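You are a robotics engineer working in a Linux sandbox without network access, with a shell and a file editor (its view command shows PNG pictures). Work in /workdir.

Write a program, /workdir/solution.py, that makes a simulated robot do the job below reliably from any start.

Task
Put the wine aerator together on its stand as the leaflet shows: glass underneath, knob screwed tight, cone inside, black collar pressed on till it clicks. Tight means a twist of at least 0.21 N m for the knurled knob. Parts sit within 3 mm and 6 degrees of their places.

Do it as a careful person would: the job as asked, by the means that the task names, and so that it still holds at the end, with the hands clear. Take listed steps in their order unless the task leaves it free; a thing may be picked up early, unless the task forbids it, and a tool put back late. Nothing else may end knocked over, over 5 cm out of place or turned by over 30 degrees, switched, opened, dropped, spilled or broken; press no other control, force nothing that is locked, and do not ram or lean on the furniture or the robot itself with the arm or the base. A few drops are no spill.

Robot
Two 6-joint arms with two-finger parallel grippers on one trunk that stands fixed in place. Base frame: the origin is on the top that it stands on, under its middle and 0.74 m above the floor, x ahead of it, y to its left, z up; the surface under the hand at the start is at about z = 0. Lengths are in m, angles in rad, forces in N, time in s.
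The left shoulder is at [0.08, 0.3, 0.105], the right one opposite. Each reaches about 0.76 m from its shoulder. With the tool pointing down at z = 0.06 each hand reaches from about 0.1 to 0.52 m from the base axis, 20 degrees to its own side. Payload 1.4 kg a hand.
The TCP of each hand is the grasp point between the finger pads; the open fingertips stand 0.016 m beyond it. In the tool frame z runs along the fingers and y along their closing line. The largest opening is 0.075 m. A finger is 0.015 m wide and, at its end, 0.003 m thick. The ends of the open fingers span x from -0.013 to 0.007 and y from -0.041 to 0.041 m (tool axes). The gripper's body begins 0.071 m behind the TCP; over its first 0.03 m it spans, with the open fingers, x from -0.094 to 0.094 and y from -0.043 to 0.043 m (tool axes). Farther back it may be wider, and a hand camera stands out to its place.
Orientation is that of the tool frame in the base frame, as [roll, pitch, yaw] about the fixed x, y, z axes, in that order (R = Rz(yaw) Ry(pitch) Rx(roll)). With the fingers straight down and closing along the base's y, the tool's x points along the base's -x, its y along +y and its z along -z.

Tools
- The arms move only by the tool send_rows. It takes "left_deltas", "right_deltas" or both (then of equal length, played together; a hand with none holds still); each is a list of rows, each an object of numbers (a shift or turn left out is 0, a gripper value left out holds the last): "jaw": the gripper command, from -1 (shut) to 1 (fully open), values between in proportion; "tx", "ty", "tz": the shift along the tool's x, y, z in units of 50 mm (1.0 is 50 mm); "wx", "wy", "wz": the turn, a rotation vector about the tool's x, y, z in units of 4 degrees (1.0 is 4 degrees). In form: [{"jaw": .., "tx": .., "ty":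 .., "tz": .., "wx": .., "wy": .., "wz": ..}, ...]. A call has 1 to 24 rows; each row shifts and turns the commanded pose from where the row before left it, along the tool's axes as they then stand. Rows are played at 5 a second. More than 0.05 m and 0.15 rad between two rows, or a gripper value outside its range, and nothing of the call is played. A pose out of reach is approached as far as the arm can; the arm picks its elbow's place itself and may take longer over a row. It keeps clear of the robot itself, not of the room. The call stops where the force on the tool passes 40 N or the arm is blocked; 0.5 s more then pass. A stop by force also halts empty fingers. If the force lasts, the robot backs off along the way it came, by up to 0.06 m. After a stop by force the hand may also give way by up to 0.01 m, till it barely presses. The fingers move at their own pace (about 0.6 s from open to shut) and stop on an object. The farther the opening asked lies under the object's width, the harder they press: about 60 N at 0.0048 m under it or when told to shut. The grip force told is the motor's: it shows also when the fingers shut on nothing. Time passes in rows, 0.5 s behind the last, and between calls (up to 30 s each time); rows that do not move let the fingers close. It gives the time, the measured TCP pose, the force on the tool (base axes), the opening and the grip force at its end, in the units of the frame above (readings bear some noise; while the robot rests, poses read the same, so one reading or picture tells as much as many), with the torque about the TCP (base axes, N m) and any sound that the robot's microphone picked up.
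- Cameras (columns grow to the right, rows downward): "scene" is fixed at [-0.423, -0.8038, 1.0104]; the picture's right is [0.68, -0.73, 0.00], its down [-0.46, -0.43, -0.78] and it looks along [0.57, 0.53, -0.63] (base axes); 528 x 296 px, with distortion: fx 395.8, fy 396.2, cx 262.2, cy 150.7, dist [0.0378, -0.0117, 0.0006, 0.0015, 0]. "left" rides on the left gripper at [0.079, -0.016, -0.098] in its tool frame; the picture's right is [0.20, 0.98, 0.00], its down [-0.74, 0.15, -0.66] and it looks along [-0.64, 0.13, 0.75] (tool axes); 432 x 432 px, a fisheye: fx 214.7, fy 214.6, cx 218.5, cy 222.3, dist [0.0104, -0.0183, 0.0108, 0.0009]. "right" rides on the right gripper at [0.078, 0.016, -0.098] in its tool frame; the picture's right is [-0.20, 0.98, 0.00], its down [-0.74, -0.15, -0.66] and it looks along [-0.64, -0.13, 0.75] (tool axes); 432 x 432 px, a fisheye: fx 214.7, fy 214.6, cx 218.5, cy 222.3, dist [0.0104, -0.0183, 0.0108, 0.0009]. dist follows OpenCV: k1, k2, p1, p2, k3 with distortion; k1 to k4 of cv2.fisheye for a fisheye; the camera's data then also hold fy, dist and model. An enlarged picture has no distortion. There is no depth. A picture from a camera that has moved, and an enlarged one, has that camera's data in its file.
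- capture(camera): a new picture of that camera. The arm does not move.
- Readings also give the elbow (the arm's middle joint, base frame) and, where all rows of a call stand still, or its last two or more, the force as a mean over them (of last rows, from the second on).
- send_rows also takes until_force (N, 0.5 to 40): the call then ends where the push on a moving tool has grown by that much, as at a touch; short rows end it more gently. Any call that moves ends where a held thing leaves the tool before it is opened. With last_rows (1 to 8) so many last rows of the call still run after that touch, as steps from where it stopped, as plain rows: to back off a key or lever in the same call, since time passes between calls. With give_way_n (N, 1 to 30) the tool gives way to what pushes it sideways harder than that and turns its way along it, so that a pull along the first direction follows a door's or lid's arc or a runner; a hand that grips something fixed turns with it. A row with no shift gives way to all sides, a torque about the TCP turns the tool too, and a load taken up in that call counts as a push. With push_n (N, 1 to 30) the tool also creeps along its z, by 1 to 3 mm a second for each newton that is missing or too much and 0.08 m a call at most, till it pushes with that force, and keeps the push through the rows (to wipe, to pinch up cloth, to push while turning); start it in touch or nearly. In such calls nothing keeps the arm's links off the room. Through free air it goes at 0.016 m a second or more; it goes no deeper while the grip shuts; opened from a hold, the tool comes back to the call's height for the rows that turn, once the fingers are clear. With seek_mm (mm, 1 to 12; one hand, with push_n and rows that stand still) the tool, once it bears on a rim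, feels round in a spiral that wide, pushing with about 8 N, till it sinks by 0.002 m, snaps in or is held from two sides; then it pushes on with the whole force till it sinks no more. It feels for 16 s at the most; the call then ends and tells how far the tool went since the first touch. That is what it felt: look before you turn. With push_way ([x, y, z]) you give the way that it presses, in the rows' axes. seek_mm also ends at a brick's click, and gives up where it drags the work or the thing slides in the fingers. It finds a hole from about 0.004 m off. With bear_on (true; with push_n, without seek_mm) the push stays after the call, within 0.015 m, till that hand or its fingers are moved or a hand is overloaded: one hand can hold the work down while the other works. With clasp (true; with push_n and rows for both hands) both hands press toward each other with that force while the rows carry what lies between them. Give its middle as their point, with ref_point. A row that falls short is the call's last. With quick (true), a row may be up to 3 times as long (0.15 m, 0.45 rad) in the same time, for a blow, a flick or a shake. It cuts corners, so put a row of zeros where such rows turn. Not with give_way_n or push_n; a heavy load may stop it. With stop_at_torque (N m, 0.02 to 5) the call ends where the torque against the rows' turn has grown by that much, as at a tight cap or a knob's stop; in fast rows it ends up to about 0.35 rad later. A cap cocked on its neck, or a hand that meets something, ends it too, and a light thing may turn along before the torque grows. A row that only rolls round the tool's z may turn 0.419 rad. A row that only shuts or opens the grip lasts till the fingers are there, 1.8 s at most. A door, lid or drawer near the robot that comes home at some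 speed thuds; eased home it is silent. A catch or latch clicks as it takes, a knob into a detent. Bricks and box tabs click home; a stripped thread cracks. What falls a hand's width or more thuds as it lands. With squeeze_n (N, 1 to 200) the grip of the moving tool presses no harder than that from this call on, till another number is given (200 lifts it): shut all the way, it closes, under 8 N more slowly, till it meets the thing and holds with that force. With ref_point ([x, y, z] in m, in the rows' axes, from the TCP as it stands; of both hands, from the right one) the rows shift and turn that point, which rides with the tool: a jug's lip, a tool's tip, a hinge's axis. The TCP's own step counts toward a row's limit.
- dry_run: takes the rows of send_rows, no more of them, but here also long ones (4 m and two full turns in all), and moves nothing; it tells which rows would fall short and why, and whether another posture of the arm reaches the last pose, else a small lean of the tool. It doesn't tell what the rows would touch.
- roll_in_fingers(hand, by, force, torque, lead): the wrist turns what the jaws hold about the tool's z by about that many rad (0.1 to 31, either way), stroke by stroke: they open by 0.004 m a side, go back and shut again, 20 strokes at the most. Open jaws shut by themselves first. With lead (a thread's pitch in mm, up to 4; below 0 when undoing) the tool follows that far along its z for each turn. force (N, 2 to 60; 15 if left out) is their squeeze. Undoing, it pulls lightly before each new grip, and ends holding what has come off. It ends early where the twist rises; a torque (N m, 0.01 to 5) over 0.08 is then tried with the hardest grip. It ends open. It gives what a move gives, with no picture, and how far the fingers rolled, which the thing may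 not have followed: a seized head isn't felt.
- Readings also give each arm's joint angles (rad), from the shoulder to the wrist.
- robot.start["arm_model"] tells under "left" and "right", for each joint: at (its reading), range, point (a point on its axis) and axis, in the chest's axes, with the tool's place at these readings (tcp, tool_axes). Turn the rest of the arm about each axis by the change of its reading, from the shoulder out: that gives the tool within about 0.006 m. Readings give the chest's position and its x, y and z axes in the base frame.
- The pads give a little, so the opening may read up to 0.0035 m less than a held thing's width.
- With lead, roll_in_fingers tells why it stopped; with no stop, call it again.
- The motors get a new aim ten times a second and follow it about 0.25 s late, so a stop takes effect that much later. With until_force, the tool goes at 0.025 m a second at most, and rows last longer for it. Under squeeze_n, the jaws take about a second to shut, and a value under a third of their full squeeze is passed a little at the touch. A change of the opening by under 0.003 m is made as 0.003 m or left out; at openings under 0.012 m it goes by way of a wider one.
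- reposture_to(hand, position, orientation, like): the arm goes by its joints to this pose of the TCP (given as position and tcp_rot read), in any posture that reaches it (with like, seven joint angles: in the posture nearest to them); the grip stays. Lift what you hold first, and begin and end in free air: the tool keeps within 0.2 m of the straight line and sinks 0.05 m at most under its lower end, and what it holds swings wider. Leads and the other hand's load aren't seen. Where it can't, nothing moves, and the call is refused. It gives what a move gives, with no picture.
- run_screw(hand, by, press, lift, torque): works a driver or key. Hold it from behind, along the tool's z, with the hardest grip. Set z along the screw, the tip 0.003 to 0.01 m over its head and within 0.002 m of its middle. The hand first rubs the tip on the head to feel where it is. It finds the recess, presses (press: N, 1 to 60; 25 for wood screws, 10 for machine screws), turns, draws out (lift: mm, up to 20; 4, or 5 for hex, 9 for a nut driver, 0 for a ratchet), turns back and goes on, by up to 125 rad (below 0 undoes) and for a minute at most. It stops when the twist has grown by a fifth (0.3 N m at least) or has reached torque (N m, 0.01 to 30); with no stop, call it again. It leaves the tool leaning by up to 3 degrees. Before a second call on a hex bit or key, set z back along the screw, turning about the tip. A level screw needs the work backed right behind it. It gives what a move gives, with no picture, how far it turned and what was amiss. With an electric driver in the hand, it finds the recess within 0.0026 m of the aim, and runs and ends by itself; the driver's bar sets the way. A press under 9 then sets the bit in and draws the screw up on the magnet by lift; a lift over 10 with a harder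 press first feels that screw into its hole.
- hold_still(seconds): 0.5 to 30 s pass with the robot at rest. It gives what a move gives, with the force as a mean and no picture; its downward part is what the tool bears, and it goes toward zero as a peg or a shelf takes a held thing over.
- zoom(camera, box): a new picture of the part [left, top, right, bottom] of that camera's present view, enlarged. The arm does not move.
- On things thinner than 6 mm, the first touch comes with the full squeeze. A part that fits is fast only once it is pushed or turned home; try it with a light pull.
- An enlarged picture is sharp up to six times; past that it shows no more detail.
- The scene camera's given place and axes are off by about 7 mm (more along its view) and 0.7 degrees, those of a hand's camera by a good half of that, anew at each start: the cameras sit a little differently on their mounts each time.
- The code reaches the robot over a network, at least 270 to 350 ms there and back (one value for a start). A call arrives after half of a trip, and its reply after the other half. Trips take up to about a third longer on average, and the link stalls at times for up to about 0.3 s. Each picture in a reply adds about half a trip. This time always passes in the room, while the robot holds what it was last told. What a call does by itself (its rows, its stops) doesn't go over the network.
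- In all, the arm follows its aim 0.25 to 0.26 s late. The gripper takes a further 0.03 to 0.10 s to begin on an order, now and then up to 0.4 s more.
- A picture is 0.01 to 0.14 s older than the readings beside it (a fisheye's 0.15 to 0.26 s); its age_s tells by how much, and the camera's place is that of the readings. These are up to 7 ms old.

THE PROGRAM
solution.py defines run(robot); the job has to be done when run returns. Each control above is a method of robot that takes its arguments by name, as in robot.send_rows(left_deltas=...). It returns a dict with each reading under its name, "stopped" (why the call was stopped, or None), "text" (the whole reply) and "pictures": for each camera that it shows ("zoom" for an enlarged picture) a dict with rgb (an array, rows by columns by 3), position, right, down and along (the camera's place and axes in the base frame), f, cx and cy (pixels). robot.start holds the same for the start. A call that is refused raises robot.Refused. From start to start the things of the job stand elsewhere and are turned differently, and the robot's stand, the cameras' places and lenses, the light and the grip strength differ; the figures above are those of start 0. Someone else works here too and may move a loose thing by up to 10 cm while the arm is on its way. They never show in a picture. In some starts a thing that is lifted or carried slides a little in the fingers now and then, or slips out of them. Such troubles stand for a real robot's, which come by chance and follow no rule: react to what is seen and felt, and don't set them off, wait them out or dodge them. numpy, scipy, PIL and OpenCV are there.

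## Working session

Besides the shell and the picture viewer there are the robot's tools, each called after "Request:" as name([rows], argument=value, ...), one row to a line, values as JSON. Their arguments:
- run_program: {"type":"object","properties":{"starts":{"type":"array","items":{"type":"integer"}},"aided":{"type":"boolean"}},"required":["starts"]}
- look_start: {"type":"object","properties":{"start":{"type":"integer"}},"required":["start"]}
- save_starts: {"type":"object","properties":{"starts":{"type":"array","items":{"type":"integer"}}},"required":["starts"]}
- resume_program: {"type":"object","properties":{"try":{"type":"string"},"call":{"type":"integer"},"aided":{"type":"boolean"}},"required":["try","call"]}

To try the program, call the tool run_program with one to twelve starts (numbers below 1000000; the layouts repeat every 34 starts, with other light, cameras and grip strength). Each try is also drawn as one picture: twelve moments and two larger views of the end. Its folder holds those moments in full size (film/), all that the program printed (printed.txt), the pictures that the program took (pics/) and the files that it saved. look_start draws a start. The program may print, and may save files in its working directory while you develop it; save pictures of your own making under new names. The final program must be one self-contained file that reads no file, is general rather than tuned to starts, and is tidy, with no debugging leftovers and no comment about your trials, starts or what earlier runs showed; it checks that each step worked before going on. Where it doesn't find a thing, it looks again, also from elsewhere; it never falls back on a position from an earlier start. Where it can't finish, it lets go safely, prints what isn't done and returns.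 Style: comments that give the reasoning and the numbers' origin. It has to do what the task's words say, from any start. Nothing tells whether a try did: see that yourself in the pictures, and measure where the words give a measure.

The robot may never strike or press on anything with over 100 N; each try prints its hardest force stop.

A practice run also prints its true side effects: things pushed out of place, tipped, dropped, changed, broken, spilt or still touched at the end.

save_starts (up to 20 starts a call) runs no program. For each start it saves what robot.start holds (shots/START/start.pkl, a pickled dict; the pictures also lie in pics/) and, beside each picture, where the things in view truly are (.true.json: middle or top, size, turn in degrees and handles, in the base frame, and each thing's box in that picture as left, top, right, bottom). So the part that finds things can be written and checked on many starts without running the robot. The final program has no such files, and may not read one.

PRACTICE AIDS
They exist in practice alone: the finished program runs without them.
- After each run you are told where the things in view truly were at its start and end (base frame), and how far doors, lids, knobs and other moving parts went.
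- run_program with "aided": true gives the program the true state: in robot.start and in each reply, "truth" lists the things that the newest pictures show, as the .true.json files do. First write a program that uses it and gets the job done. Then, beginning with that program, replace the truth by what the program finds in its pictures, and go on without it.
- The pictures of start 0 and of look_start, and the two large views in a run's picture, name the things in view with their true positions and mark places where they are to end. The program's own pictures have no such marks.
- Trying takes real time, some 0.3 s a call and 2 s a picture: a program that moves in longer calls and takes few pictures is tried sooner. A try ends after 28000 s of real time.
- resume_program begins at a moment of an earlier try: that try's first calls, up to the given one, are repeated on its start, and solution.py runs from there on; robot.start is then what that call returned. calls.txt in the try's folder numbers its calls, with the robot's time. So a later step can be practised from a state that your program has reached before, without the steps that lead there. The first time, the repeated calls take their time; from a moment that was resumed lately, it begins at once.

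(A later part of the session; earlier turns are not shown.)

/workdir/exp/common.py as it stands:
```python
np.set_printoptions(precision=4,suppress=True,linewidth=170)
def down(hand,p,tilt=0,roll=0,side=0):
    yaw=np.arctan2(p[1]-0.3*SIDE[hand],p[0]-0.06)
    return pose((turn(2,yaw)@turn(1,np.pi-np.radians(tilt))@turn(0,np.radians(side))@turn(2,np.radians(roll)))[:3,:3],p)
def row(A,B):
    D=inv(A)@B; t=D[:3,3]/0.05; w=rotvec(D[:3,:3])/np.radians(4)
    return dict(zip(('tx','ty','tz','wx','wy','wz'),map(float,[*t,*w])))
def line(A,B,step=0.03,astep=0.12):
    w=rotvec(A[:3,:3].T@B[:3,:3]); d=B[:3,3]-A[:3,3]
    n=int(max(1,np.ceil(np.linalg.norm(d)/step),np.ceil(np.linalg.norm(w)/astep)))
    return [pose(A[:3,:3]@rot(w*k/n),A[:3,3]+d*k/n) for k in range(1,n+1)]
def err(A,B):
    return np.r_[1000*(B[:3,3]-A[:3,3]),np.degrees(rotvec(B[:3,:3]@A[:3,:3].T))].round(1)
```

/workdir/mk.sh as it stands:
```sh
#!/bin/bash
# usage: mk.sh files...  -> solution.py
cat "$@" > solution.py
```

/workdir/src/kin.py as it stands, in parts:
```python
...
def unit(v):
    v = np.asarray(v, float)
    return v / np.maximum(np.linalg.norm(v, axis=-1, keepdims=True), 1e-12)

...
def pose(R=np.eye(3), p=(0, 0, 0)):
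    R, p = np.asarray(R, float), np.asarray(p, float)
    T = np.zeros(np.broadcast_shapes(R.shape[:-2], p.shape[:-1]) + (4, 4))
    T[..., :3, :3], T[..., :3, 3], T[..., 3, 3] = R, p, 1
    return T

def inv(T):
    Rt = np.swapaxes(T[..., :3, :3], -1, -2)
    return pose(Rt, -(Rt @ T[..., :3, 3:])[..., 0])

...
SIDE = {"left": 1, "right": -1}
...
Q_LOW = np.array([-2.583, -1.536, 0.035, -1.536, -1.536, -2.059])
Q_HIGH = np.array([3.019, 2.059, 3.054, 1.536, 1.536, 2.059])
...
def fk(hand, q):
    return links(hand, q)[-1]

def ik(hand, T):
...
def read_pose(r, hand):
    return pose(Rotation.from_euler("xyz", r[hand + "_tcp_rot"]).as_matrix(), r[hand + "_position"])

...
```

```bash
cd /workdir; cat $(ls -d runs/* | tail -1)/printed.txt
```

```text
zero 0.9 err [ 0.1  0.3 -0.1  0.   0.   0.1] dq [ 0.001  0.001 -0.001  0.    -0.    -0.001] fk [-0. -0.  0.] [1.1, 0.4, -0.1] None
up20 1.9 err [ 1.2 -0.4  0.8  0.  -0.8  0.1] dq [-0.    -0.009  0.006 -0.012 -0.    -0.001] fk [0.1 0.3 0.2] [-0.5, 0.9, 0.6] None
zero 3.0 err [ 1.3  0.   0.8  0.  -0.8  0.1] dq [ 0.001 -0.007  0.006 -0.012 -0.    -0.001] fk [ 0.   0.3 -0.4] [-3.4, -0.1, -1.3] None
zero 4.0 err [ 1.3  0.   0.8  0.  -0.8  0.1] dq [ 0.001 -0.007  0.006 -0.012 -0.    -0.001] fk [ 0.   0.3 -0.4] [-3.1, 0.2, -1.4] None
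dn1 5.1 err [ 1.4  0.8  1.8  0.  -0.9  0.1] dq [ 0.001 -0.006  0.001 -0.008 -0.    -0.001] fk [-0.1 -0.5 -0.4] [-3.1, -0.2, -1.5] None
dn1 6.1 err [ 1.4  0.5  2.8  0.  -0.9  0.1] dq [ 0.001 -0.006 -0.004 -0.003 -0.    -0.001] fk [-0.1 -0.2 -0.4] [-2.0, -0.3, -1.0] None
dn1 7.2 err [ 1.8  0.3  3.5  0.  -0.9  0.1] dq [ 0.001 -0.005 -0.009 -0.001 -0.    -0.001] fk [-0.  -0.  -0.2] [2.0, 0.3, 1.3] None
dn1 8.3 err [ 1.6  0.3  4.4  0.  -0.9  0.1] dq [ 0.001 -0.004 -0.013  0.003 -0.    -0.001] fk [ 0.2 -0.  -0.1] [-0.5, -0.5, 0.3] None
dn1 9.3 err [ 1.5  0.7  4.6  0.  -0.8  0.1] dq [ 0.001 -0.004 -0.015  0.006 -0.    -0.001] fk [ 0.2 -0.4  0. ] [3.0, 0.1, 2.5] None
dn1 10.4 err [ 0.1  0.7  3.8  0.  -0.3  0.1] dq [ 0.003 -0.003 -0.01   0.009 -0.    -0.001] fk [-0.2  0.2 -0.3] [1.0, 0.0, 1.2] None
dn1 11.4 err [ 0.   0.4  3.8  0.  -0.3  0.1] dq [ 0.001 -0.003 -0.013  0.011 -0.    -0.001] fk [-0.1 -0.1  0.2] [1.0, 0.0, 2.8] None
dn1 12.5 err [-0.5  0.4  4.6  0.  -0.2  0.1] dq [ 0.001 -0.002 -0.016  0.015 -0.    -0.001] fk [ 0.  -0.1  0. ] [0.8, 0.2, 0.8] None
y1 13.5 err [-0.8 -0.2  3.2  0.  -0.1  0.2] dq [ 0.    -0.002 -0.009  0.011 -0.    -0.003] fk [-0.2  0.1 -0.2] [2.0, 0.0, 1.4] None
y1 14.6 err [-1.  -1.   3.2 -0.  -0.   0.2] dq [-0.002 -0.002 -0.009  0.011 -0.    -0.006] fk [ 0.  -0.1 -0.2] [1.3, -0.5, 1.1] None
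y1 15.6 err [-1.1 -1.3  2.7 -0.  -0.   0.2] dq [-0.003 -0.002 -0.009  0.011 -0.    -0.006] fk [ 0.1 -0.   0.3] [1.0, -0.3, 1.0] None
y1 16.6 err [-1.  -1.8  2.6 -0.  -0.   0.2] dq [-0.004 -0.002 -0.008  0.011 -0.    -0.008] fk [0.  0.2 0.4] [0.0, -0.2, 0.6] None
y1 17.7 err [-1.2 -1.9  3.1 -0.  -0.   0.2] dq [-0.005 -0.003 -0.008  0.011 -0.    -0.009] fk [ 0.2 -0.3 -0.1] [1.1, -1.1, 1.0] None
y1 18.7 err [-0.8 -2.1  2.7 -0.  -0.   0.2] dq [-0.004 -0.003 -0.008  0.01   0.    -0.009] fk [0.  0.4 0.3] [2.0, -0.6, 2.0] None
y1 19.8 err [-0.9 -2.1  2.7 -0.  -0.   0.2] dq [-0.004 -0.003 -0.006  0.01   0.    -0.009] fk [-0.3  0.2 -0.1] [0.3, -0.2, 1.9] None
y1 20.9 err [-1.1 -1.8  2.7 -0.  -0.   0.2] dq [-0.004 -0.003 -0.006  0.01   0.    -0.007] fk [-0.2  0.1 -0.1] [3.3, -0.2, 1.4] None
y-1 21.9 err [-1.1 -1.   2.6 -0.  -0.   0.2] dq [-0.003 -0.003 -0.006  0.01   0.    -0.005] fk [-0.1 -0.4 -0. ] [1.9, 0.0, 1.6] None
y-1 22.9 err [-1.3 -0.2  2.5 -0.   0.1  0.2] dq [-0.001 -0.003 -0.006  0.011  0.    -0.004] fk [-0.2 -0.3  0.1] [-0.1, -0.5, 0.4] None
y-1 24.0 err [-1.6  0.2  2.7 -0.   0.1  0.1] dq [ 0.001 -0.003 -0.006  0.011 -0.    -0.002] fk [ 0.1 -0.  -0.1] [0.8, -0.3, 0.0] None
y-1 25.0 err [-1.3  0.7  2.4  0.   0.   0. ] dq [ 0.001 -0.002 -0.006  0.01  -0.     0.001] fk [ 0.1 -0.2  0.2] [1.8, 0.4, 0.8] None
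y-1 26.1 err [-1.3  1.4  2.3 -0.   0.1  0. ] dq [ 0.004 -0.002 -0.007  0.01  -0.     0.004] fk [0.1 0.1 0.3] [1.7, -0.3, 1.0] None
y-1 27.1 err [-1.3  2.4  2.3 -0.   0.1  0. ] dq [ 0.007 -0.002 -0.007  0.01  -0.     0.006] fk [0.1 0.1 0.3] [1.2, 0.8, 1.8] None
y-1 28.2 err [-1.4  2.7  2.2 -0.1  0.1 -0.1] dq [ 0.007 -0.002 -0.006  0.01  -0.     0.009] fk [-0.   0.1  0.2] [1.2, 0.2, 1.0] None
y-1 29.2 err [-1.4  2.4  1.9 -0.1  0.1 -0.1] dq [ 0.007 -0.002 -0.006  0.01  -0.     0.007] fk [0.  0.2 0.5] [2.4, 0.6, 1.7] None
x-1 30.3 err [-1.1  2.1  1.6 -0.   0.3 -0.1] dq [ 0.007  0.002 -0.008  0.012 -0.     0.007] fk [-0.1  0.5 -0. ] [2.2, 0.8, 2.0] None
x-1 31.3 err [-1.3  2.2  0.  -0.   0.7 -0.2] dq [ 0.007  0.007 -0.006  0.012 -0.     0.007] fk [-0.3  0.4 -0.3] [3.7, 0.7, 1.6] None
x-1 32.4 err [-0.7  2.2 -1.1 -0.   0.7 -0.2] dq [ 0.007  0.011 -0.009  0.01  -0.     0.007] fk [ 0.4  0.4 -0. ] [5.6, 1.2, 2.7] None
x-1 33.4 err [-1.3  2.1 -2.4 -0.   1.1 -0.1] dq [ 0.007  0.014 -0.005  0.011 -0.     0.007] fk [-0.1  0.5 -0.3] [2.5, 0.8, 2.1] None
x-1 34.5 err [-2.   2.  -1.8 -0.   1.1 -0.1] dq [ 0.005  0.009 -0.003  0.013 -0.     0.007] fk [-0.3 -0.1  0.3] [4.2, 1.2, 0.7] None
x-1 35.5 err [-1.1  2.  -1.8 -0.   1.1 -0.2] dq [ 0.005  0.013 -0.009  0.015 -0.     0.007] fk [-0.2 -0.1  0.3] [4.3, 0.7, 1.8] None
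x-1 36.6 err [-1.   2.  -2.4 -0.   1.1 -0.1] dq [ 0.005  0.015 -0.009  0.013 -0.     0.006] fk [ 0.  -0.2  0.2] [5.3, 0.7, 1.2] None
x-1 37.6 err [-1.3  2.1 -2.1 -0.   1.1 -0.1] dq [ 0.005  0.013 -0.008  0.012 -0.     0.007] fk [ 0.4 -0.3  0.2] [4.9, 0.3, 1.6] None
x1 38.7 err [-2.6  2.  -2.2 -0.   1.2 -0.1] dq [ 0.005  0.009 -0.002  0.011 -0.     0.007] fk [ 0.5 -0.2  0.4] [0.6, -0.2, -0.1] None
x1 39.7 err [-3.6  2.  -2.2 -0.   1.2 -0.1] dq [ 0.005  0.004  0.005  0.009 -0.     0.007] fk [ 0.5 -0.2  0.4] [-1.9, 1.2, -0.7] None
x1 40.8 err [-4.5  2.  -2.1 -0.   1.1 -0.2] dq [ 0.005 -0.     0.011  0.007 -0.     0.007] fk [ 0.4 -0.2  0.3] [-2.0, -0.6, -1.5] None
x1 42.0 err [-5.4  1.9 -2.2 -0.   1.1 -0.2] dq [ 0.005 -0.004  0.017  0.005 -0.     0.007] fk [ 0.3 -0.1  0.4] [-1.5, -0.1, -1.1] None
x1 43.0 err [-5.3  1.4 -1.2 -0.   0.8 -0.1] dq [ 0.005 -0.007  0.017  0.003 -0.     0.006] fk [0.7 0.4 0.2] [-6.5, 0.2, -3.0] None
x1 44.1 err [-4.6  1.5 -0.3 -0.   0.5 -0.1] dq [ 0.005 -0.013  0.02   0.001 -0.     0.006] fk [-0.4  0.3  0.5] [-3.1, 0.9, -1.9] None
x1 45.1 err [-3.8  1.5  0.6 -0.   0.1 -0.2] dq [ 0.005 -0.016  0.02  -0.002 -0.     0.006] fk [-0.4  0.4  0.3] [-3.4, -0.6, -1.3] None
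x1 46.1 err [-3.3  1.5  1.  -0.  -0.  -0.2] dq [ 0.005 -0.013  0.015 -0.003 -0.     0.006] fk [ 0.3  0.4 -0. ] [-4.2, 0.9, -1.6] None
((0.35, -0.2, 0.22), 30, 0, 0) 48.2 err [-1.3 -1.   0.6 -0.   0.9  0. ] dq [-0.006  0.008 -0.014  0.019 -0.007 -0.003] fk [ 0.1 -0.3  0.1] [0.8, -0.8, 0.2] None
zero 49.2 err [-1.4 -0.9  0.6  0.   0.8  0.1] dq [-0.006  0.008 -0.014  0.019 -0.007 -0.003] fk [ 0.2 -0.4  0.1] [1.9, -0.4, 2.3] None
((0.35, -0.2, 0.22), 30, 40, 20) 51.5 err [ 1.5  0.4  1.5  0.6 -0.5  0.2] dq [-0.004 -0.007  0.003 -0.013 -0.008 -0.005] fk [-0.   0.3  0.4] [0.1, -1.3, -1.0] None
zero 52.7 err [ 1.4  0.4  1.5  0.6 -0.5  0.2] dq [-0.004 -0.007  0.003 -0.013 -0.008 -0.005] fk [0.1 0.3 0.4] [-0.4, -2.0, -0.9] None
((0.35, 0, 0.25), 40, -40, -20) 57.2 err [ 2.5 -3.1  0.3  0.3 -0.4 -0.7] dq [-0.01  -0.012  0.017 -0.014  0.003  0.005] fk [-0.1 -0.5 -0.2] [-5.1, -3.9, -5.5] None
zero 58.3 err [ 1.6 -2.5  0.3  0.3 -0.4 -0.6] dq [-0.006 -0.012  0.017 -0.014  0.003  0.005] fk [-0.4  0.  -0.2] [-2.0, -2.8, -2.4] None
((0.5, -0.1, 0.25), 40, 0, 0) 61.3 err [-2.1  2.9  4.2  0.5 -0.7  0.9] dq [ 0.004 -0.015  0.01  -0.01  -0.011 -0.007] fk [-0.2 -0.   0.3] [1.5, 0.6, 0.6] None
zero 62.4 err [-2.   2.6  4.   0.5 -0.7  0.9] dq [ 0.002 -0.015  0.01  -0.01  -0.011 -0.007] fk [ 0.1 -0.6  0.5] [-1.2, -1.2, -0.5] None
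((0.25, -0.2, 0.15), 0, 0, 0) 65.2 err [ 2.7  1.   0.   0.5 -0.3 -0. ] dq [-0.006  0.003 -0.004 -0.008 -0.005 -0.005] fk [ 0.2 -0.4 -0.1] [3.2, 1.0, 1.4] None
zero 66.3 err [ 2.4  0.9  0.   0.5 -0.2 -0. ] dq [-0.004  0.003 -0.004 -0.006 -0.005 -0.003] fk [-0.2 -0.1  0. ] [2.0, 0.9, 1.3] None
((0.4, -0.3, 0.12), 0, 0, 0) 68.5 err [-0.9  1.3  0.5 -0.2 -0.6  0.7] dq [ 0.007 -0.013  0.015 -0.013  0.003 -0.005] fk [ 0.3  0.3 -0. ] [-7.5, 0.7, -4.0] None
zero 69.6 err [-0.4  0.9  0.6 -0.3 -0.7  0.7] dq [ 0.005 -0.013  0.015 -0.014  0.005 -0.005] fk [ 0.  -0.3 -0.2] [-4.3, 1.4, -2.1] None
```

```bash
cd /workdir; cat > src/cam.py <<'E'

class View:
    def __init__(self, pic):
        self.rgb = pic["rgb"]
        self.T = pose(Rotation.from_matrix(np.array([pic["right"], pic["down"], pic["along"]]).T).as_matrix(), pic["position"])
        self.f = np.array([pic["f"], pic.get("fy", pic["f"])])
        self.c = np.array([pic["cx"], pic["cy"]])
        self.model = pic.get("model")
        self.dist = pic.get("dist")
        self.size = np.array(self.rgb.shape[1::-1])

    def pixels(self, P):
        x, y, z = P[..., 0], P[..., 1], P[..., 2]
        if self.model == "fisheye":
            k, r = self.dist, np.hypot(x, y) + 1e-12
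            t = np.minimum(np.arctan2(r, z), 1.5)
            s = t * (1 + t * t * (k[0] + t * t * (k[1] + t * t * (k[2] + t * t * k[3])))) / r
            x, y = x * s, y * s
        else:
            z = np.maximum(z, 1e-3)
            x, y = x / z, y / z
            if self.model == "radial":
                k, r2 = self.dist, np.minimum(x * x + y * y, 2.0)
                s = 1 + r2 * (k[0] + r2 * (k[1] + r2 * k[4]))
                x, y = x * s + 2 * k[2] * x * y + k[3] * (r2 + 2 * x * x), y * s + k[2] * (r2 + 2 * y * y) + 2 * k[3] * x * y
        return np.stack([x, y], -1) * self.f + self.c

    def project(self, P):
        return self.pixels((np.asarray(P) - self.T[:3, 3]) @ self.T[:3, :3])
E
cat >> exp/common.py <<'E'
SHORT={'slate base':'base','drip dish':'dish','small tasting glass':'glass','square column':'column','wooden arm':'arm','knurled knob':'knob','aerator body':'body','spreader cone':'cone','pouring collar':'collar','sediment sieve':'sieve','wine aerator leaflet':'leaflet'}
def tru(r): return {SHORT.get(t['name'],t['name']):t for t in r['truth']}
class Rig:
    def __init__(s,robot):
        s.robot=robot; s.r=robot.start
        s.cmd={h:read_pose(s.r,h) for h in SIDE}
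        s.view={c:View(p) for c,p in s.r['pictures'].items()}
        s.mount={h:inv(s.cmd[h])@s.view[h].T for h in SIDE}
        s.log=[]
    def play(s,h,P,jaw=None,**k):
        P=[s.cmd[h]]+list(P)
        rows=[row(a,b) for a,b in zip(P,P[1:])]
        if jaw is not None: rows[0]['jaw']=jaw
        for i in range(0,len(rows),24):
            s.r=s.robot.send_rows(**{h+'_deltas':rows[i:i+24]},**k)
            if s.r['stopped']: print('STOP',s.r['stopped']); s.cmd[h]=read_pose(s.r,h); return s.r
        s.cmd[h]=P[-1]
        return s.r
    def go(s,h,T,step=0.03,**k): return s.play(h,line(s.cmd[h],T,step),**k)
    def jgo(s,h,T,**k):
        a,b=ik(h,s.cmd[h])[0],ik(h,T)[0]
        n=int(np.abs(a-b).max()/0.06)+2
        return s.play(h,[fk(h,a+(b-a)*i/n) for i in range(1,n+1)],**k)
    def zoom(s,c,P,rad,tag=''):
        import copy,pickle
        v=copy.copy(s.view[c])
        if c!='scene': v.T=read_pose(s.r,c)@s.mount[c]
        u=v.project(np.array(P,float)); d=np.linalg.norm(v.T[:3,3]-P); w=rad/d*v.f[0]
        box=[max(0,u[0]-w),max(0,u[1]-w),min(v.size[0],u[0]+w),min(v.size[1],u[1]+w)]
        try: r=s.robot.zoom(camera=c,box=[float(b) for b in box])
        except s.robot.Refused as e: print('refused',e); return
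        s.log.append(dict(tag=tag,cam=c,pic=r['pictures']['zoom'],r={k:v for k,v in s.r.items() if k!='pictures'},truth=r.get('truth')))
        return r
    def cap(s,c,tag=''):
        r=s.robot.capture(camera=c)
        s.log.append(dict(tag=tag,cam=c,pic=r['pictures'][c],r={k:v for k,v in s.r.items() if k!='pictures'},truth=r.get('truth')))
        return r
    def save(s):
        import pickle; pickle.dump(s.log,open('log.pkl','wb'))
E
cat > exp/e2.py <<'E'
def run(robot):
    g=Rig(robot); T=tru(robot.start)
    for h in SIDE: g.jgo(h,down(h,(.3,.3*SIDE[h],.22),30))
    for n in ('base','dish','glass','column','arm','knob','body','cone','collar','sieve'):
        c=np.array(T[n]['centre']); rad=0.7*max(T[n]['size'])+0.012
        h=min(SIDE,key=lambda h:abs(np.linalg.norm(c[:2]-[.06,.3*SIDE[h]])-0.36))
        o='left' if h=='right' else 'right'
        g.jgo(o,down(o,(.25,.4*SIDE[o],.22),30))
        for el in (85,55,35):
            # choose a hand pose from which the camera sees the part at this elevation, clear of the fingers
            rng=np.random.default_rng(0); N=40000
            q=rng.uniform(Q_LOW,Q_HIGH,(N,6)); q[:,0]=-SIDE[h]*(np.arctan2(c[1]-.3*SIDE[h],c[0]-.06)+rng.uniform(-.6,.6,N)); q[:,4]*=0.4
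            q[:,3]=np.pi-q[:,1]-q[:,2]-rng.uniform(-0.3,0.9,N); q[:,1]=q[:,1]
            F=fk(h,q); C=F@g.mount[h]; d=(inv(C)@np.r_[c,1])[:,:3]; dist=np.linalg.norm(d,axis=1)
            e=np.degrees(np.arcsin((C[:,2,3]-c[2])/dist))
            ang=np.arccos(unit(d)@unit([0,-0.55,1]))
            ok=(ik(h,F)[1]>0.1)&(F[:,2,3]>0.12)&(C[:,2,3]>0.12)&(ang<0.25)&(F[:,0,3]<0.45)&(np.hypot(F[:,0,3]-.06,F[:,1,3]-.3*SIDE[h])>0.17)
            cost=np.where(ok,dist+0.01*abs(e-el),9); i=cost.argmin()
            if cost[i]>8: print(n,'none'); continue
            up=g.cmd[h].copy()
            g.jgo(h,down(h,np.r_[(F[i,:2,3]+g.cmd[h][:2,3])/2,0.24],35)); g.jgo(h,F[i])
            print(n,h,el,e[i],dist[i])
            g.zoom(h,c,rad,n)
    g.save()
E
./mk.sh src/kin.py src/cam.py exp/common.py exp/e2.py
```

```text
(no output)
```

Request:
run_program(starts=[30], aided=true)

```text
start 30: the program ran to its end; ended at 371 s after 122 calls; force stops 0; side effects: none; picture: runs/008_start30/film.png
truly, at the start (base frame, m): slate base middle [0.228, -0.128, 0.03], turned -83.0 degrees; drip dish middle [0.307, 0.102, 0.009], turned -83.0 degrees; small tasting glass middle [0.436, -0.063, 0.037], turned 14.0 degrees; square column middle [0.216, 0.083, 0.01], turned 77.0 degrees; wooden arm middle [0.416, 0.277, 0.008], turned -175.0 degrees; aerator body middle [0.357, -0.132, 0.043], turned 68.0 degrees; spreader cone middle [0.439, -0.241, 0.023], turned 27.0 degrees; sediment sieve middle [0.353, -0.423, 0.012], turned 15.0 degrees; knurled knob middle [0.464, 0.167, 0.011], turned -131.0 degrees; pouring collar middle [0.347, -0.027, 0.022], turned -152.0 degrees; wine aerator leaflet middle [0.64, 0.071, 0.133], turned -94.0 degrees
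truly, at the end (base frame, m): slate base middle [0.228, -0.128, 0.03], turned -83.0 degrees; drip dish middle [0.307, 0.102, 0.009], turned -83.0 degrees; small tasting glass middle [0.481, -0.035, 0.037], turned 14.0 degrees; square column middle [0.216, 0.083, 0.01], turned 77.0 degrees; wooden arm middle [0.416, 0.277, 0.008], turned -175.0 degrees; aerator body middle [0.357, -0.132, 0.043], turned 68.0 degrees; spreader cone middle [0.439, -0.241, 0.023], turned 27.0 degrees; sediment sieve middle [0.353, -0.423, 0.012], turned 15.0 degrees; knurled knob middle [0.464, 0.167, 0.011], turned -131.0 degrees; pouring collar middle [0.347, -0.027, 0.022], turned -152.0 degrees
base left 85 75.73091292058749 0.19821233711352923
base left 55 49.20892391928418 0.15287107879490214
base left 35 38.51886330680057 0.18450165306858973
dish left 85 85.76976781936271 0.23492177859374996
dish left 55 60.036600530839074 0.20393783988666583
dish left 35 38.896332546055135 0.19971100763058652
glass right 85 83.35310581655065 0.2720219143394246
glass right 55 55.86735952385583 0.18869480903663705
glass right 35 36.71102606497941 0.19424723927827145
column right 85 79.47116390660706 0.27925533867406677
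column right 55 51.26869261125027 0.20824013068863886
column right 35 35.551831931353746 0.2541168418021395
arm left 85 83.02306739305195 0.2334577421890531
arm left 55 56.6085304215744 0.2128088485002477
arm left 35 33.803476965024295 0.22719885930864187
knob left 85 80.63043324848162 0.24779713461568373
knob left 55 53.2793065735864 0.21646978667066172
knob left 35 34.487450656041794 0.2491216827383503
body right 85 83.0929989406169 0.2250131598621174
body right 55 56.43783324609757 0.2056689079677015
body right 35 35.550135341911655 0.1860655826612273
cone right 85 82.63804893083419 0.2107484380020189
cone right 55 54.91258986167301 0.21960598294436975
cone right 35 34.58655647113078 0.22345703466313319
collar right 85 73.9303693692449 0.21865131555088999
collar right 55 53.00873770929713 0.18835685966224505
collar right 35 35.199938864120476 0.23550674408187572
sieve right 85 84.34709247566593 0.25782483202306566
sieve right 55 52.18956731860513 0.21562934811689963
sieve right 35 35.86941151109998 0.23311973304710562
```

```bash
cd /workdir; cat > sheet.py <<'E'
import sys,pickle,cv2,numpy as np
def sheet(ims,out,cols=4,size=400,gain=None,labels=None):
    o=[]
    for i,im in enumerate(ims):
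        im=im.astype(np.float32)
        if gain: im=255*(im/255)**gain
        s=size/im.shape[1]; im=cv2.resize(im,None,fx=s,fy=s,interpolation=cv2.INTER_AREA if s<1 else cv2.INTER_CUBIC)
        im=np.clip(im,0,255).astype(np.uint8)[:,:,::-1].copy()
        if labels: cv2.putText(im,str(labels[i]),(3,14),0,0.45,(0,255,255),1)
        o.append(im)
    rows=[]
    for i in range(0,len(o),cols):
        r=o[i:i+cols]; H=max(a.shape[0] for a in r)
        r=[np.pad(a,((0,H-a.shape[0]),(0,size-a.shape[1]),(0,0))) for a in r]+[np.zeros((H,size,3),np.uint8)]*(cols-len(r))
        rows.append(np.hstack(r))
    cv2.imwrite(out,np.vstack(rows))
E
python3 -c "
from sheet import *
L=pickle.load(open('runs/008_start30/log.pkl','rb'))
sheet([l['pic']['rgb'] for l in L[:15]],'tmp/a.png',3,420,0.7,[str(i)+l['tag'] for i,l in enumerate(L[:15])])
sheet([l['pic']['rgb'] for l in L[15:]],'tmp/b.png',3,420,0.7,[str(i+15)+l['tag'] for i,l in enumerate(L[15:])])
for l in L: print(l['tag'],l['r']['clock'],[t['centre'] for t in l['truth'] if 'glass' in t['name']],end=';')
"
```

```text
base 19.7 [[0.436, -0.063, 0.037]];base 30.6 [[0.436, -0.063, 0.037]];base 40.0 [[0.436, -0.063, 0.037]];dish 50.9 [[0.436, -0.063, 0.037]];dish 61.5 [[0.436, -0.063, 0.037]];dish 72.1 [[0.436, -0.063, 0.037]];glass 89.5 [[0.436, -0.063, 0.037]];glass 105.2 [[0.436, -0.063, 0.037]];glass 118.6 [[0.436, -0.063, 0.037]];column 134.0 [[0.436, -0.063, 0.037]];column 145.9 [[0.436, -0.063, 0.037]];column 157.3 [[0.436, -0.063, 0.037]];arm 175.9 [[0.436, -0.063, 0.037]];arm 188.4 [[0.436, -0.063, 0.037]];arm 198.9 [[0.436, -0.063, 0.037]];knob 214.7 [[0.436, -0.063, 0.037]];knob 226.2 [[0.436, -0.063, 0.037]];knob 233.6 [[0.436, -0.063, 0.037]];body 249.8 [[0.436, -0.063, 0.037]];body 261.6 [[0.436, -0.063, 0.037]];body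 268.7 [[0.436, -0.063, 0.037]];cone 282.5 [[0.436, -0.063, 0.037]];cone 293.6 [[0.436, -0.063, 0.037]];cone 300.1 [[0.436, -0.063, 0.037]];collar 309.2 [[0.481, -0.035, 0.037]];collar 315.8 [[0.481, -0.035, 0.037]];collar 326.9 [[0.481, -0.035, 0.037]];sieve 345.2 [[0.481, -0.035, 0.037]];sieve 360.2 [[0.481, -0.035, 0.037]];sieve 370.1 [[0.481, -0.035, 0.037]];
```

View /workdir/tmp/a.png

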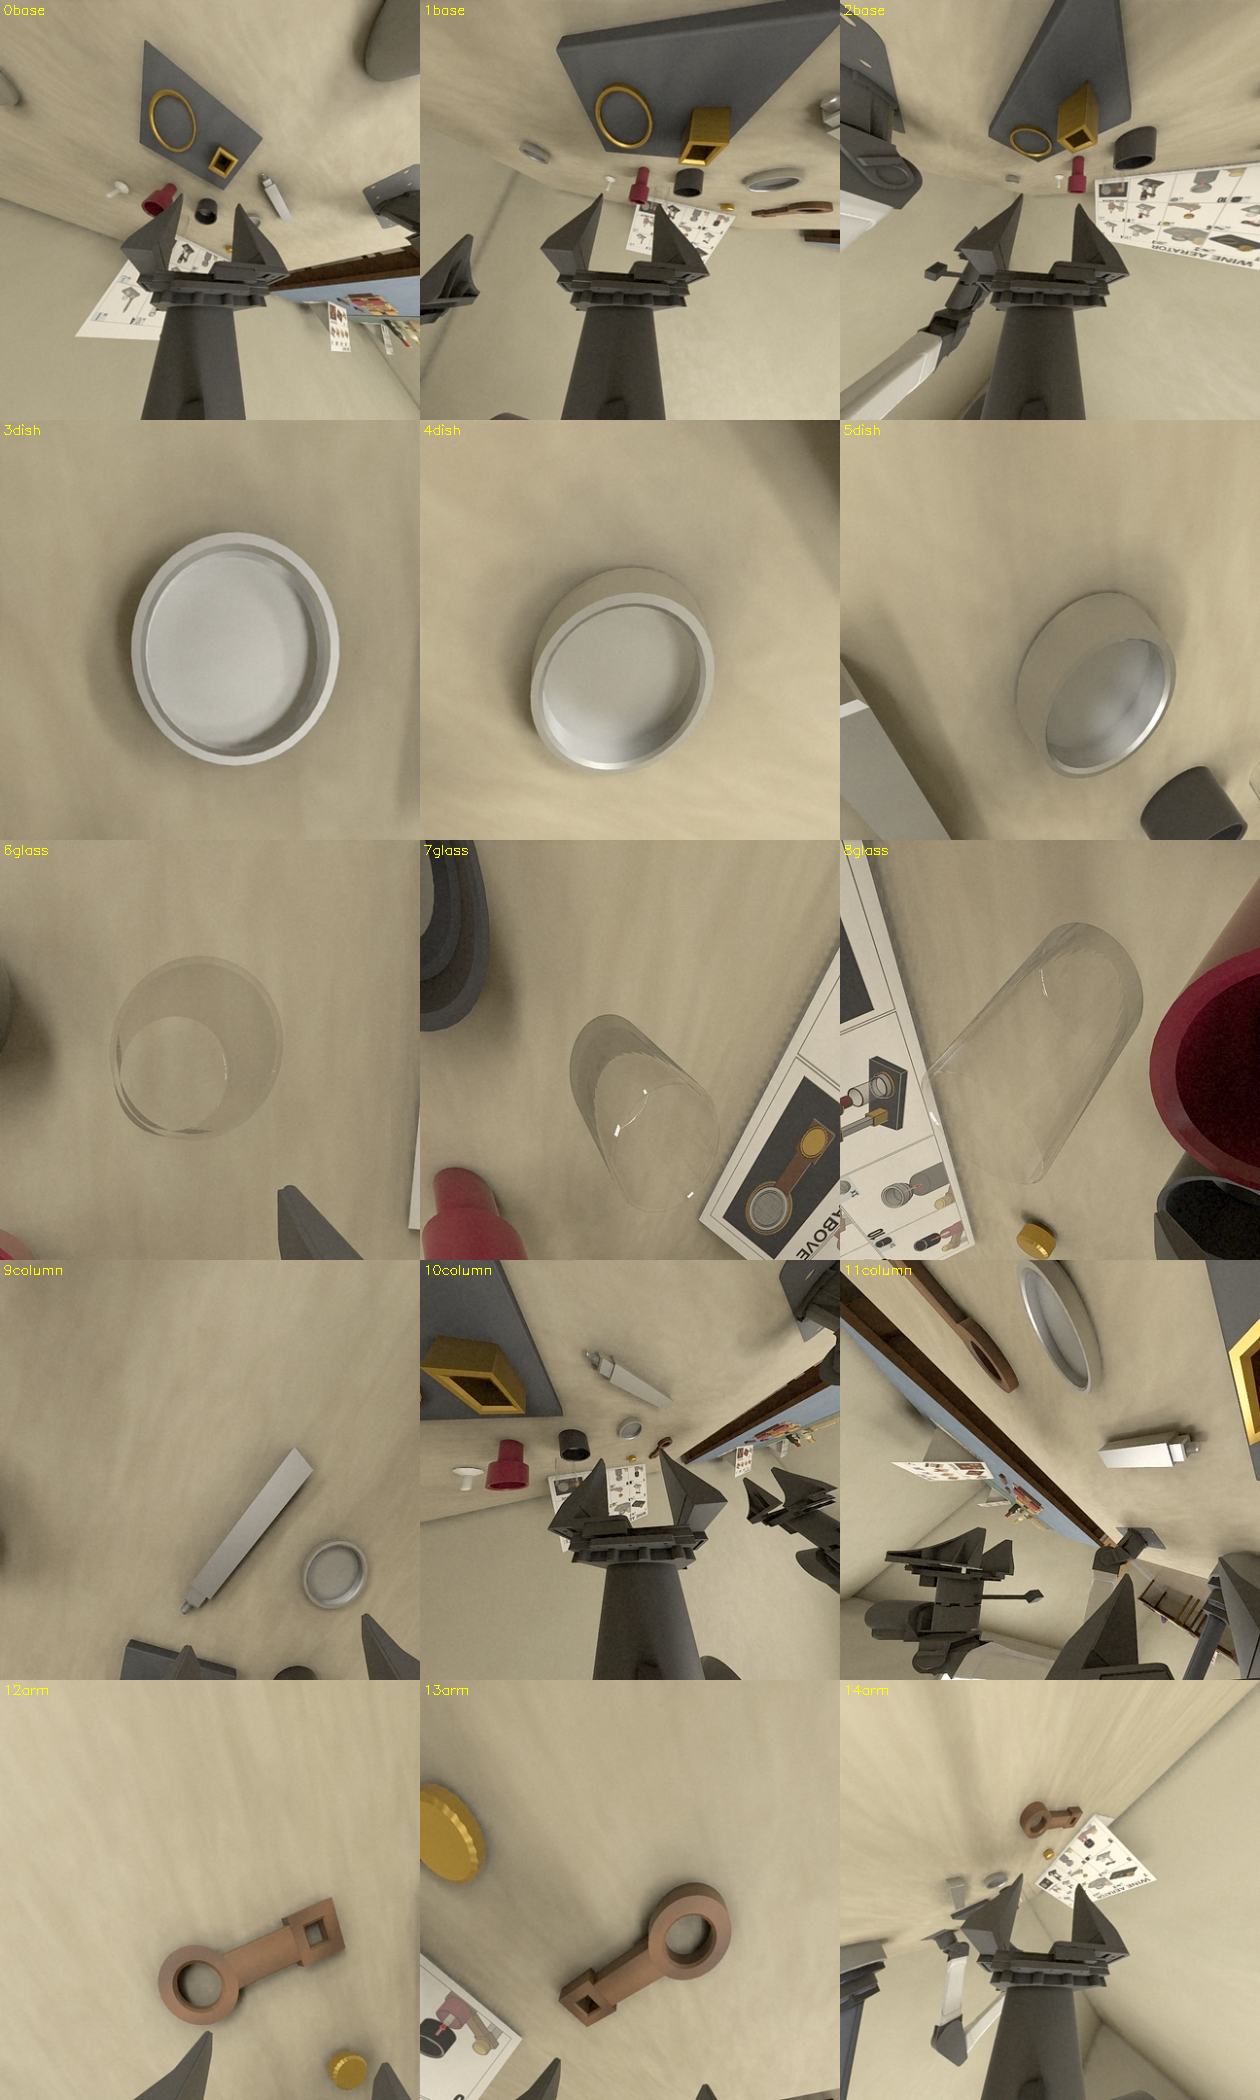

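View /workdir/tmp/b.png

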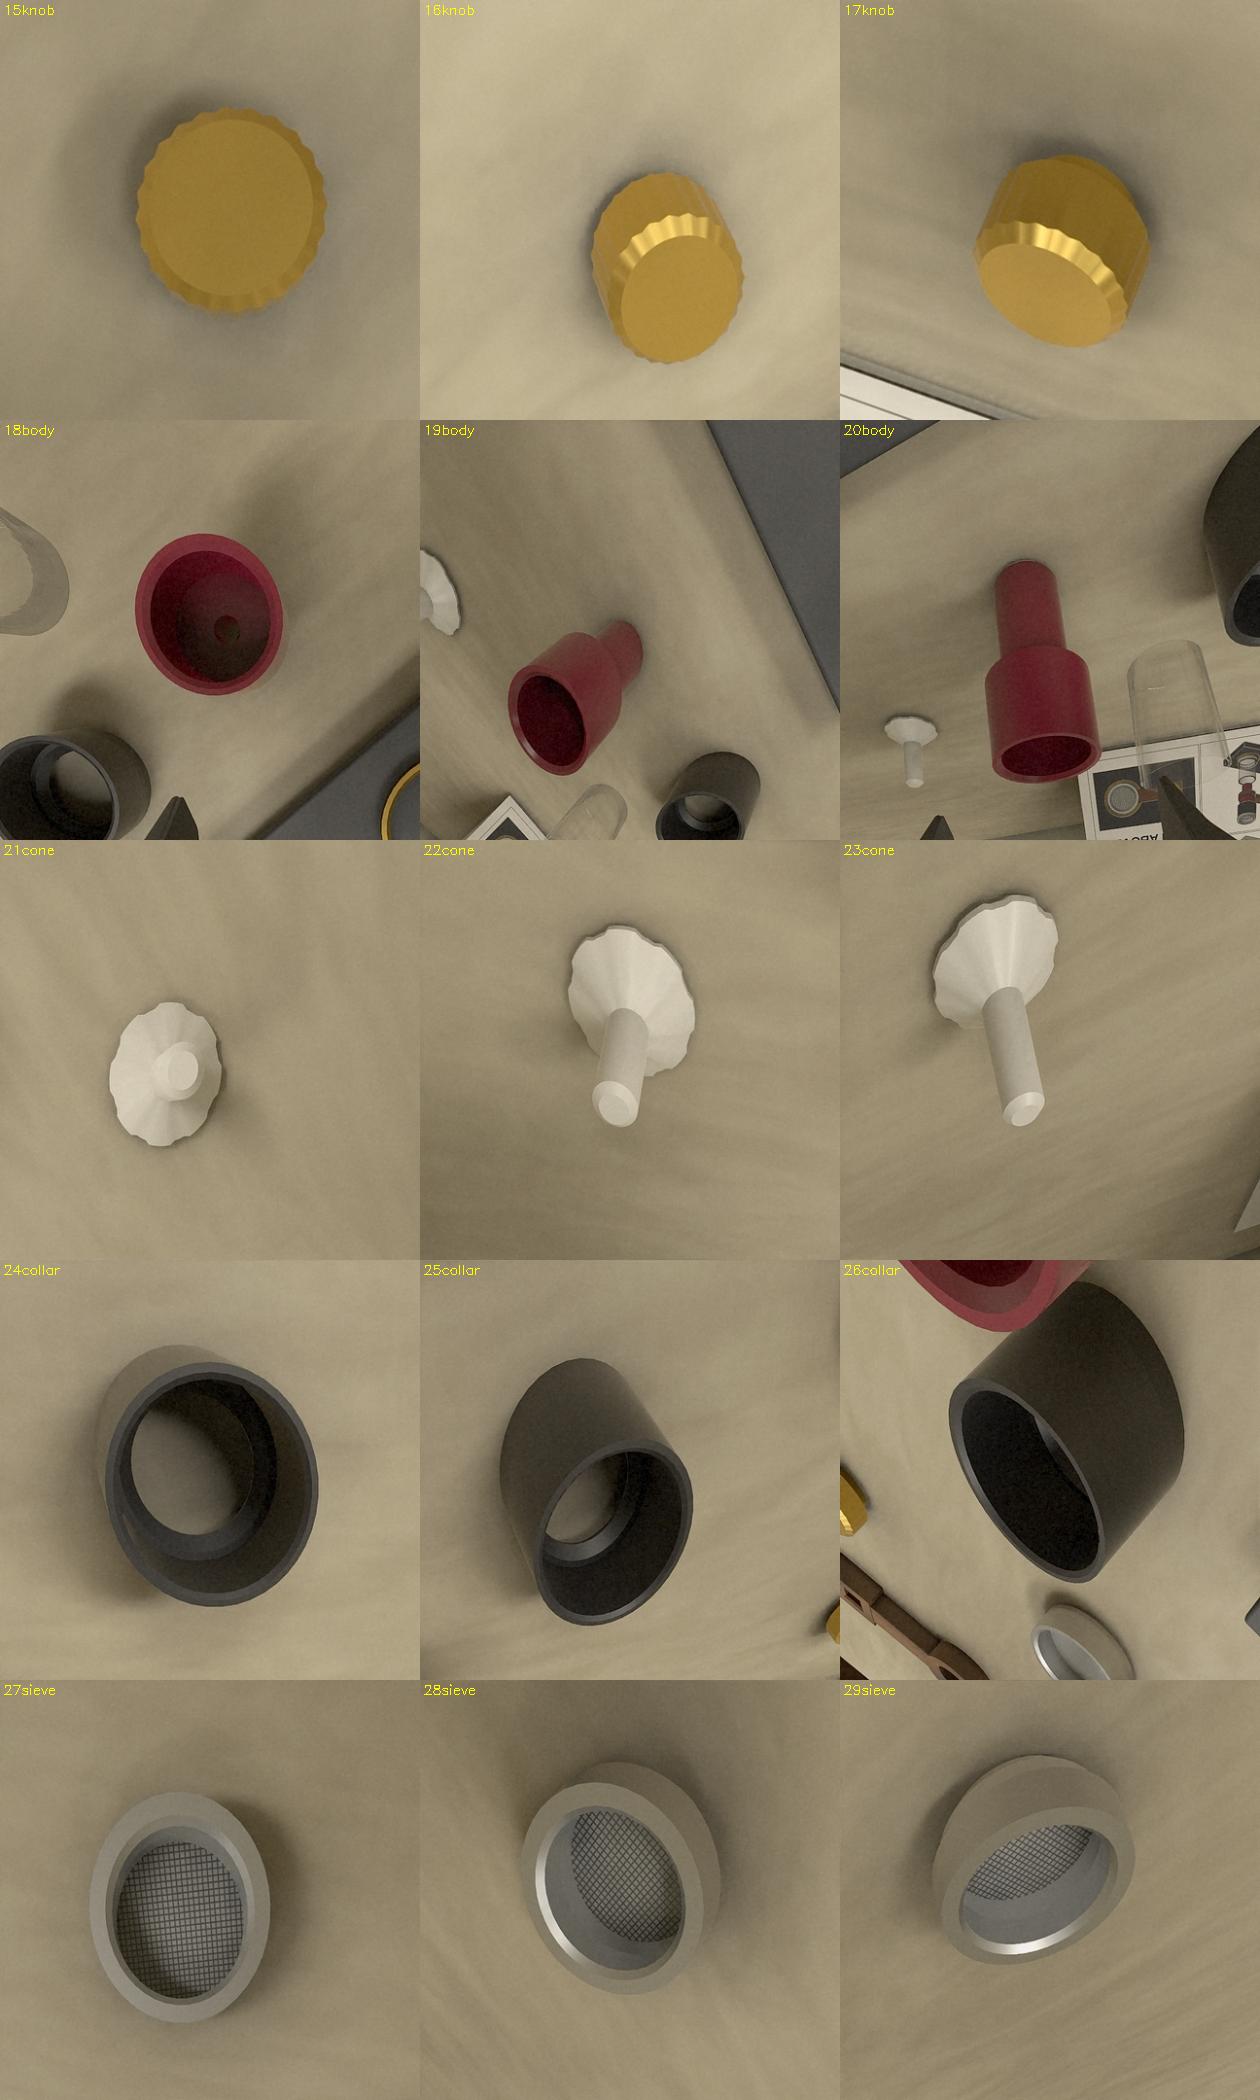

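```bash
cd /workdir; cat > exp/e3.py <<'E'
def run(robot):
    g=Rig(robot); T=tru(robot.start)
    for h in SIDE: g.jgo(h,down(h,(.33,.3*SIDE[h],.25),35))
    g.jgo('left',down('left',(.2,.55,.25),35)); g.jgo('right',down('right',(.3,-.45,.25),35))
    g.cap('scene','all')
    for n in ('base','dish','glass','column','arm','knob','body','cone','collar','sieve'):
        c=np.array(T[n]['centre']); rad=0.6*max(T[n]['size'])+0.02 if n!='base' else 0.09
        g.zoom('scene',c,max(rad,0.055),n)
    for h in SIDE:
        for jaw in (1,0,-1):
            g.play(h,[g.cmd[h]]*5,jaw=jaw)
            g.cap(h,'fingers')
            for box in ([70,150,370,400],[130,160,320,300]):
                r=robot.zoom(camera=h,box=box); g.log.append(dict(tag='fingerzoom',cam=h,pic=r['pictures']['zoom'],r={k:v for k,v in g.r.items() if k!='pictures'},truth=r.get('truth')))
            if h=='right' and jaw!=0: g.zoom('scene',(g.cmd[h]@[0,0,-.08,1])[:3],0.13,'hand')
    g.save()
E
./mk.sh src/kin.py src/cam.py exp/common.py exp/e3.py
```

```text
(no output)
```

Request:
run_program(starts=[3,22,14,13], aided=true)

```text
start 3: the program ran to its end; ended at 41 s after 41 calls; force stops 0; side effects: none; picture: runs/009_start3/film.png
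truly, at the start (base frame, m): slate base middle [0.175, 0.039, 0.03], turned -90.0 degrees; drip dish middle [0.371, 0.154, 0.009], turned -173.0 degrees; small tasting glass middle [0.36, -0.301, 0.037], turned -81.0 degrees; square column middle [0.261, 0.284, 0.01], turned 128.0 degrees; wooden arm middle [0.37, 0.297, 0.008], turned -98.0 degrees; aerator body middle [0.3, -0.102, 0.043], turned -141.0 degrees; spreader cone middle [0.286, -0.257, 0.023], turned 11.0 degrees; sediment sieve middle [0.214, -0.418, 0.012], turned 107.0 degrees; knurled knob middle [0.246, -0.188, 0.011], turned -121.0 degrees; pouring collar middle [0.39, -0.073, 0.022], turned 154.0 degrees; wine aerator leaflet middle [0.642, 0.263, 0.133], turned -85.0 degrees
truly, at the end (base frame, m): slate base middle [0.175, 0.039, 0.03], turned -90.0 degrees; drip dish middle [0.371, 0.154, 0.009], turned -173.0 degrees; small tasting glass middle [0.36, -0.301, 0.037], turned -81.0 degrees; square column middle [0.261, 0.284, 0.01], turned 128.0 degrees; wooden arm middle [0.37, 0.297, 0.008], turned -98.0 degrees; aerator body middle [0.3, -0.102, 0.043], turned -141.0 degrees; spreader cone middle [0.286, -0.257, 0.023], turned 11.0 degrees; sediment sieve middle [0.214, -0.418, 0.012], turned 107.0 degrees; knurled knob middle [0.246, -0.188, 0.011], turned -121.0 degrees; pouring collar middle [0.39, -0.073, 0.022], turned 154.0 degrees

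start 22: the program ran to its end; ended at 42 s after 41 calls; force stops 0; side effects: none; picture: runs/009_start22/film.png
truly, at the start (base frame, m): slate base middle [0.221, 0.003, 0.03], turned 132.0 degrees; drip dish middle [0.381, 0.152, 0.009], turned -132.0 degrees; small tasting glass middle [0.279, -0.202, 0.037], turned -96.0 degrees; square column middle [0.272, 0.279, 0.01], turned 109.0 degrees; wooden arm middle [0.53, -0.021, 0.008], turned -29.0 degrees; aerator body middle [0.395, -0.165, 0.043], turned 85.0 degrees; spreader cone middle [0.399, 0.022, 0.023], turned -16.0 degrees; sediment sieve middle [0.495, -0.148, 0.012], turned 48.0 degrees; knurled knob middle [0.19, 0.148, 0.011], turned -101.0 degrees; pouring collar middle [0.275, -0.291, 0.022], turned -119.0 degrees; wine aerator leaflet middle [0.603, 0.285, 0.133], turned -100.0 degrees
truly, at the end (base frame, m): slate base middle [0.221, 0.003, 0.03], turned 132.0 degrees; drip dish middle [0.381, 0.152, 0.009], turned -132.0 degrees; small tasting glass middle [0.279, -0.202, 0.037], turned -96.0 degrees; square column middle [0.272, 0.279, 0.01], turned 109.0 degrees; wooden arm middle [0.53, -0.021, 0.008], turned -29.0 degrees; aerator body middle [0.395, -0.165, 0.043], turned 85.0 degrees; spreader cone middle [0.399, 0.022, 0.023], turned -16.0 degrees; sediment sieve middle [0.495, -0.148, 0.012], turned 48.0 degrees; knurled knob middle [0.19, 0.148, 0.011], turned -101.0 degrees; pouring collar middle [0.275, -0.291, 0.022], turned -119.0 degrees

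start 14: the program ran to its end; ended at 46 s after 41 calls; force stops 0; side effects: none; picture: runs/009_start14/film.png
truly, at the start (base frame, m): slate base middle [0.324, -0.088, 0.03], turned -173.0 degrees; drip dish middle [0.43, 0.216, 0.009], turned -43.0 degrees; small tasting glass middle [0.236, -0.294, 0.037], turned -103.0 degrees; square column middle [0.185, 0.012, 0.01], turned 99.0 degrees; wooden arm middle [0.358, 0.084, 0.008], turned -61.0 degrees; aerator body middle [0.351, -0.38, 0.043], turned -6.0 degrees; spreader cone middle [0.39, -0.252, 0.023], turned 62.0 degrees; sediment sieve middle [0.13, -0.13, 0.012], turned 56.0 degrees; knurled knob middle [0.35, 0.277, 0.011], turned -70.0 degrees; pouring collar middle [0.212, -0.465, 0.022], turned -46.0 degrees; wine aerator leaflet middle [0.623, 0.102, 0.133], turned -88.0 degrees
truly, at the end (base frame, m): slate base middle [0.324, -0.088, 0.03], turned -173.0 degrees; drip dish middle [0.43, 0.216, 0.009], turned -43.0 degrees; small tasting glass middle [0.236, -0.294, 0.037], turned -103.0 degrees; square column middle [0.185, 0.012, 0.01], turned 99.0 degrees; wooden arm middle [0.358, 0.084, 0.008], turned -61.0 degrees; aerator body middle [0.351, -0.38, 0.043], turned -6.0 degrees; spreader cone middle [0.39, -0.252, 0.023], turned 62.0 degrees; sediment sieve middle [0.13, -0.13, 0.012], turned 56.0 degrees; knurled knob middle [0.35, 0.277, 0.011], turned -70.0 degrees; pouring collar middle [0.212, -0.465, 0.022], turned -46.0 degrees

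start 13: the program crashed; ended at 20 s after 14 calls; force stops 0; side effects: none; picture: runs/009_start13/film.png
truly, at the start (base frame, m): slate base middle [0.331, 0.032, 0.03], turned -40.0 degrees; drip dish middle [0.029, 0.157, 0.009], turned 104.0 degrees; small tasting glass middle [0.46, -0.213, 0.037], turned -37.0 degrees; square column middle [0.231, 0.246, 0.01], turned 91.0 degrees; wooden arm middle [0.352, 0.31, 0.008], turned 60.0 degrees; aerator body middle [0.365, -0.165, 0.043], turned 52.0 degrees; spreader cone middle [0.253, -0.286, 0.023], turned -70.0 degrees; knurled knob middle [0.152, 0.039, 0.011], turned -129.0 degrees; pouring collar middle [0.442, -0.34, 0.022], turned 36.0 degrees; wine aerator leaflet middle [0.555, 0.239, 0.133], turned -89.0 degrees
truly, at the end (base frame, m): slate base middle [0.331, 0.032, 0.03], turned -40.0 degrees; drip dish middle [0.029, 0.157, 0.009], turned 104.0 degrees; small tasting glass middle [0.46, -0.213, 0.037], turned -37.0 degrees; square column middle [0.231, 0.246, 0.01], turned 91.0 degrees; wooden arm middle [0.352, 0.31, 0.008], turned 60.0 degrees; aerator body middle [0.365, -0.165, 0.043], turned 52.0 degrees; spreader cone middle [0.253, -0.286, 0.023], turned -70.0 degrees; sediment sieve middle [0.214, -0.133, 0.012], turned 96.0 degrees; pouring collar middle [0.442, -0.34, 0.022], turned 36.0 degrees
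Traceback (most recent call last):
  File "solution.py", line 174, in run
    c=np.array(T[n]['centre']); rad=0.6*max(T[n]['size'])+0.02 if n!='base' else 0.09
               ~^^^
KeyError: 'sieve'
```

```bash
cd /workdir; ls runs; python3 -c "
from sheet import *
L=pickle.load(open('runs/009_start3/log.pkl','rb'))
sheet([l['pic']['rgb'] for l in L[:11]]+[l['pic']['rgb'] for l in L if l['tag']=='hand'][:1],'tmp/a.png',3,528,0.8,[str(i)+l['tag'] for i,l in enumerate(L[:12])])
"
```

```text
002_start1
004_start1
005_start10
006_start30
007_start27
008_start30
009_start13
009_start14
009_start22
009_start3
```

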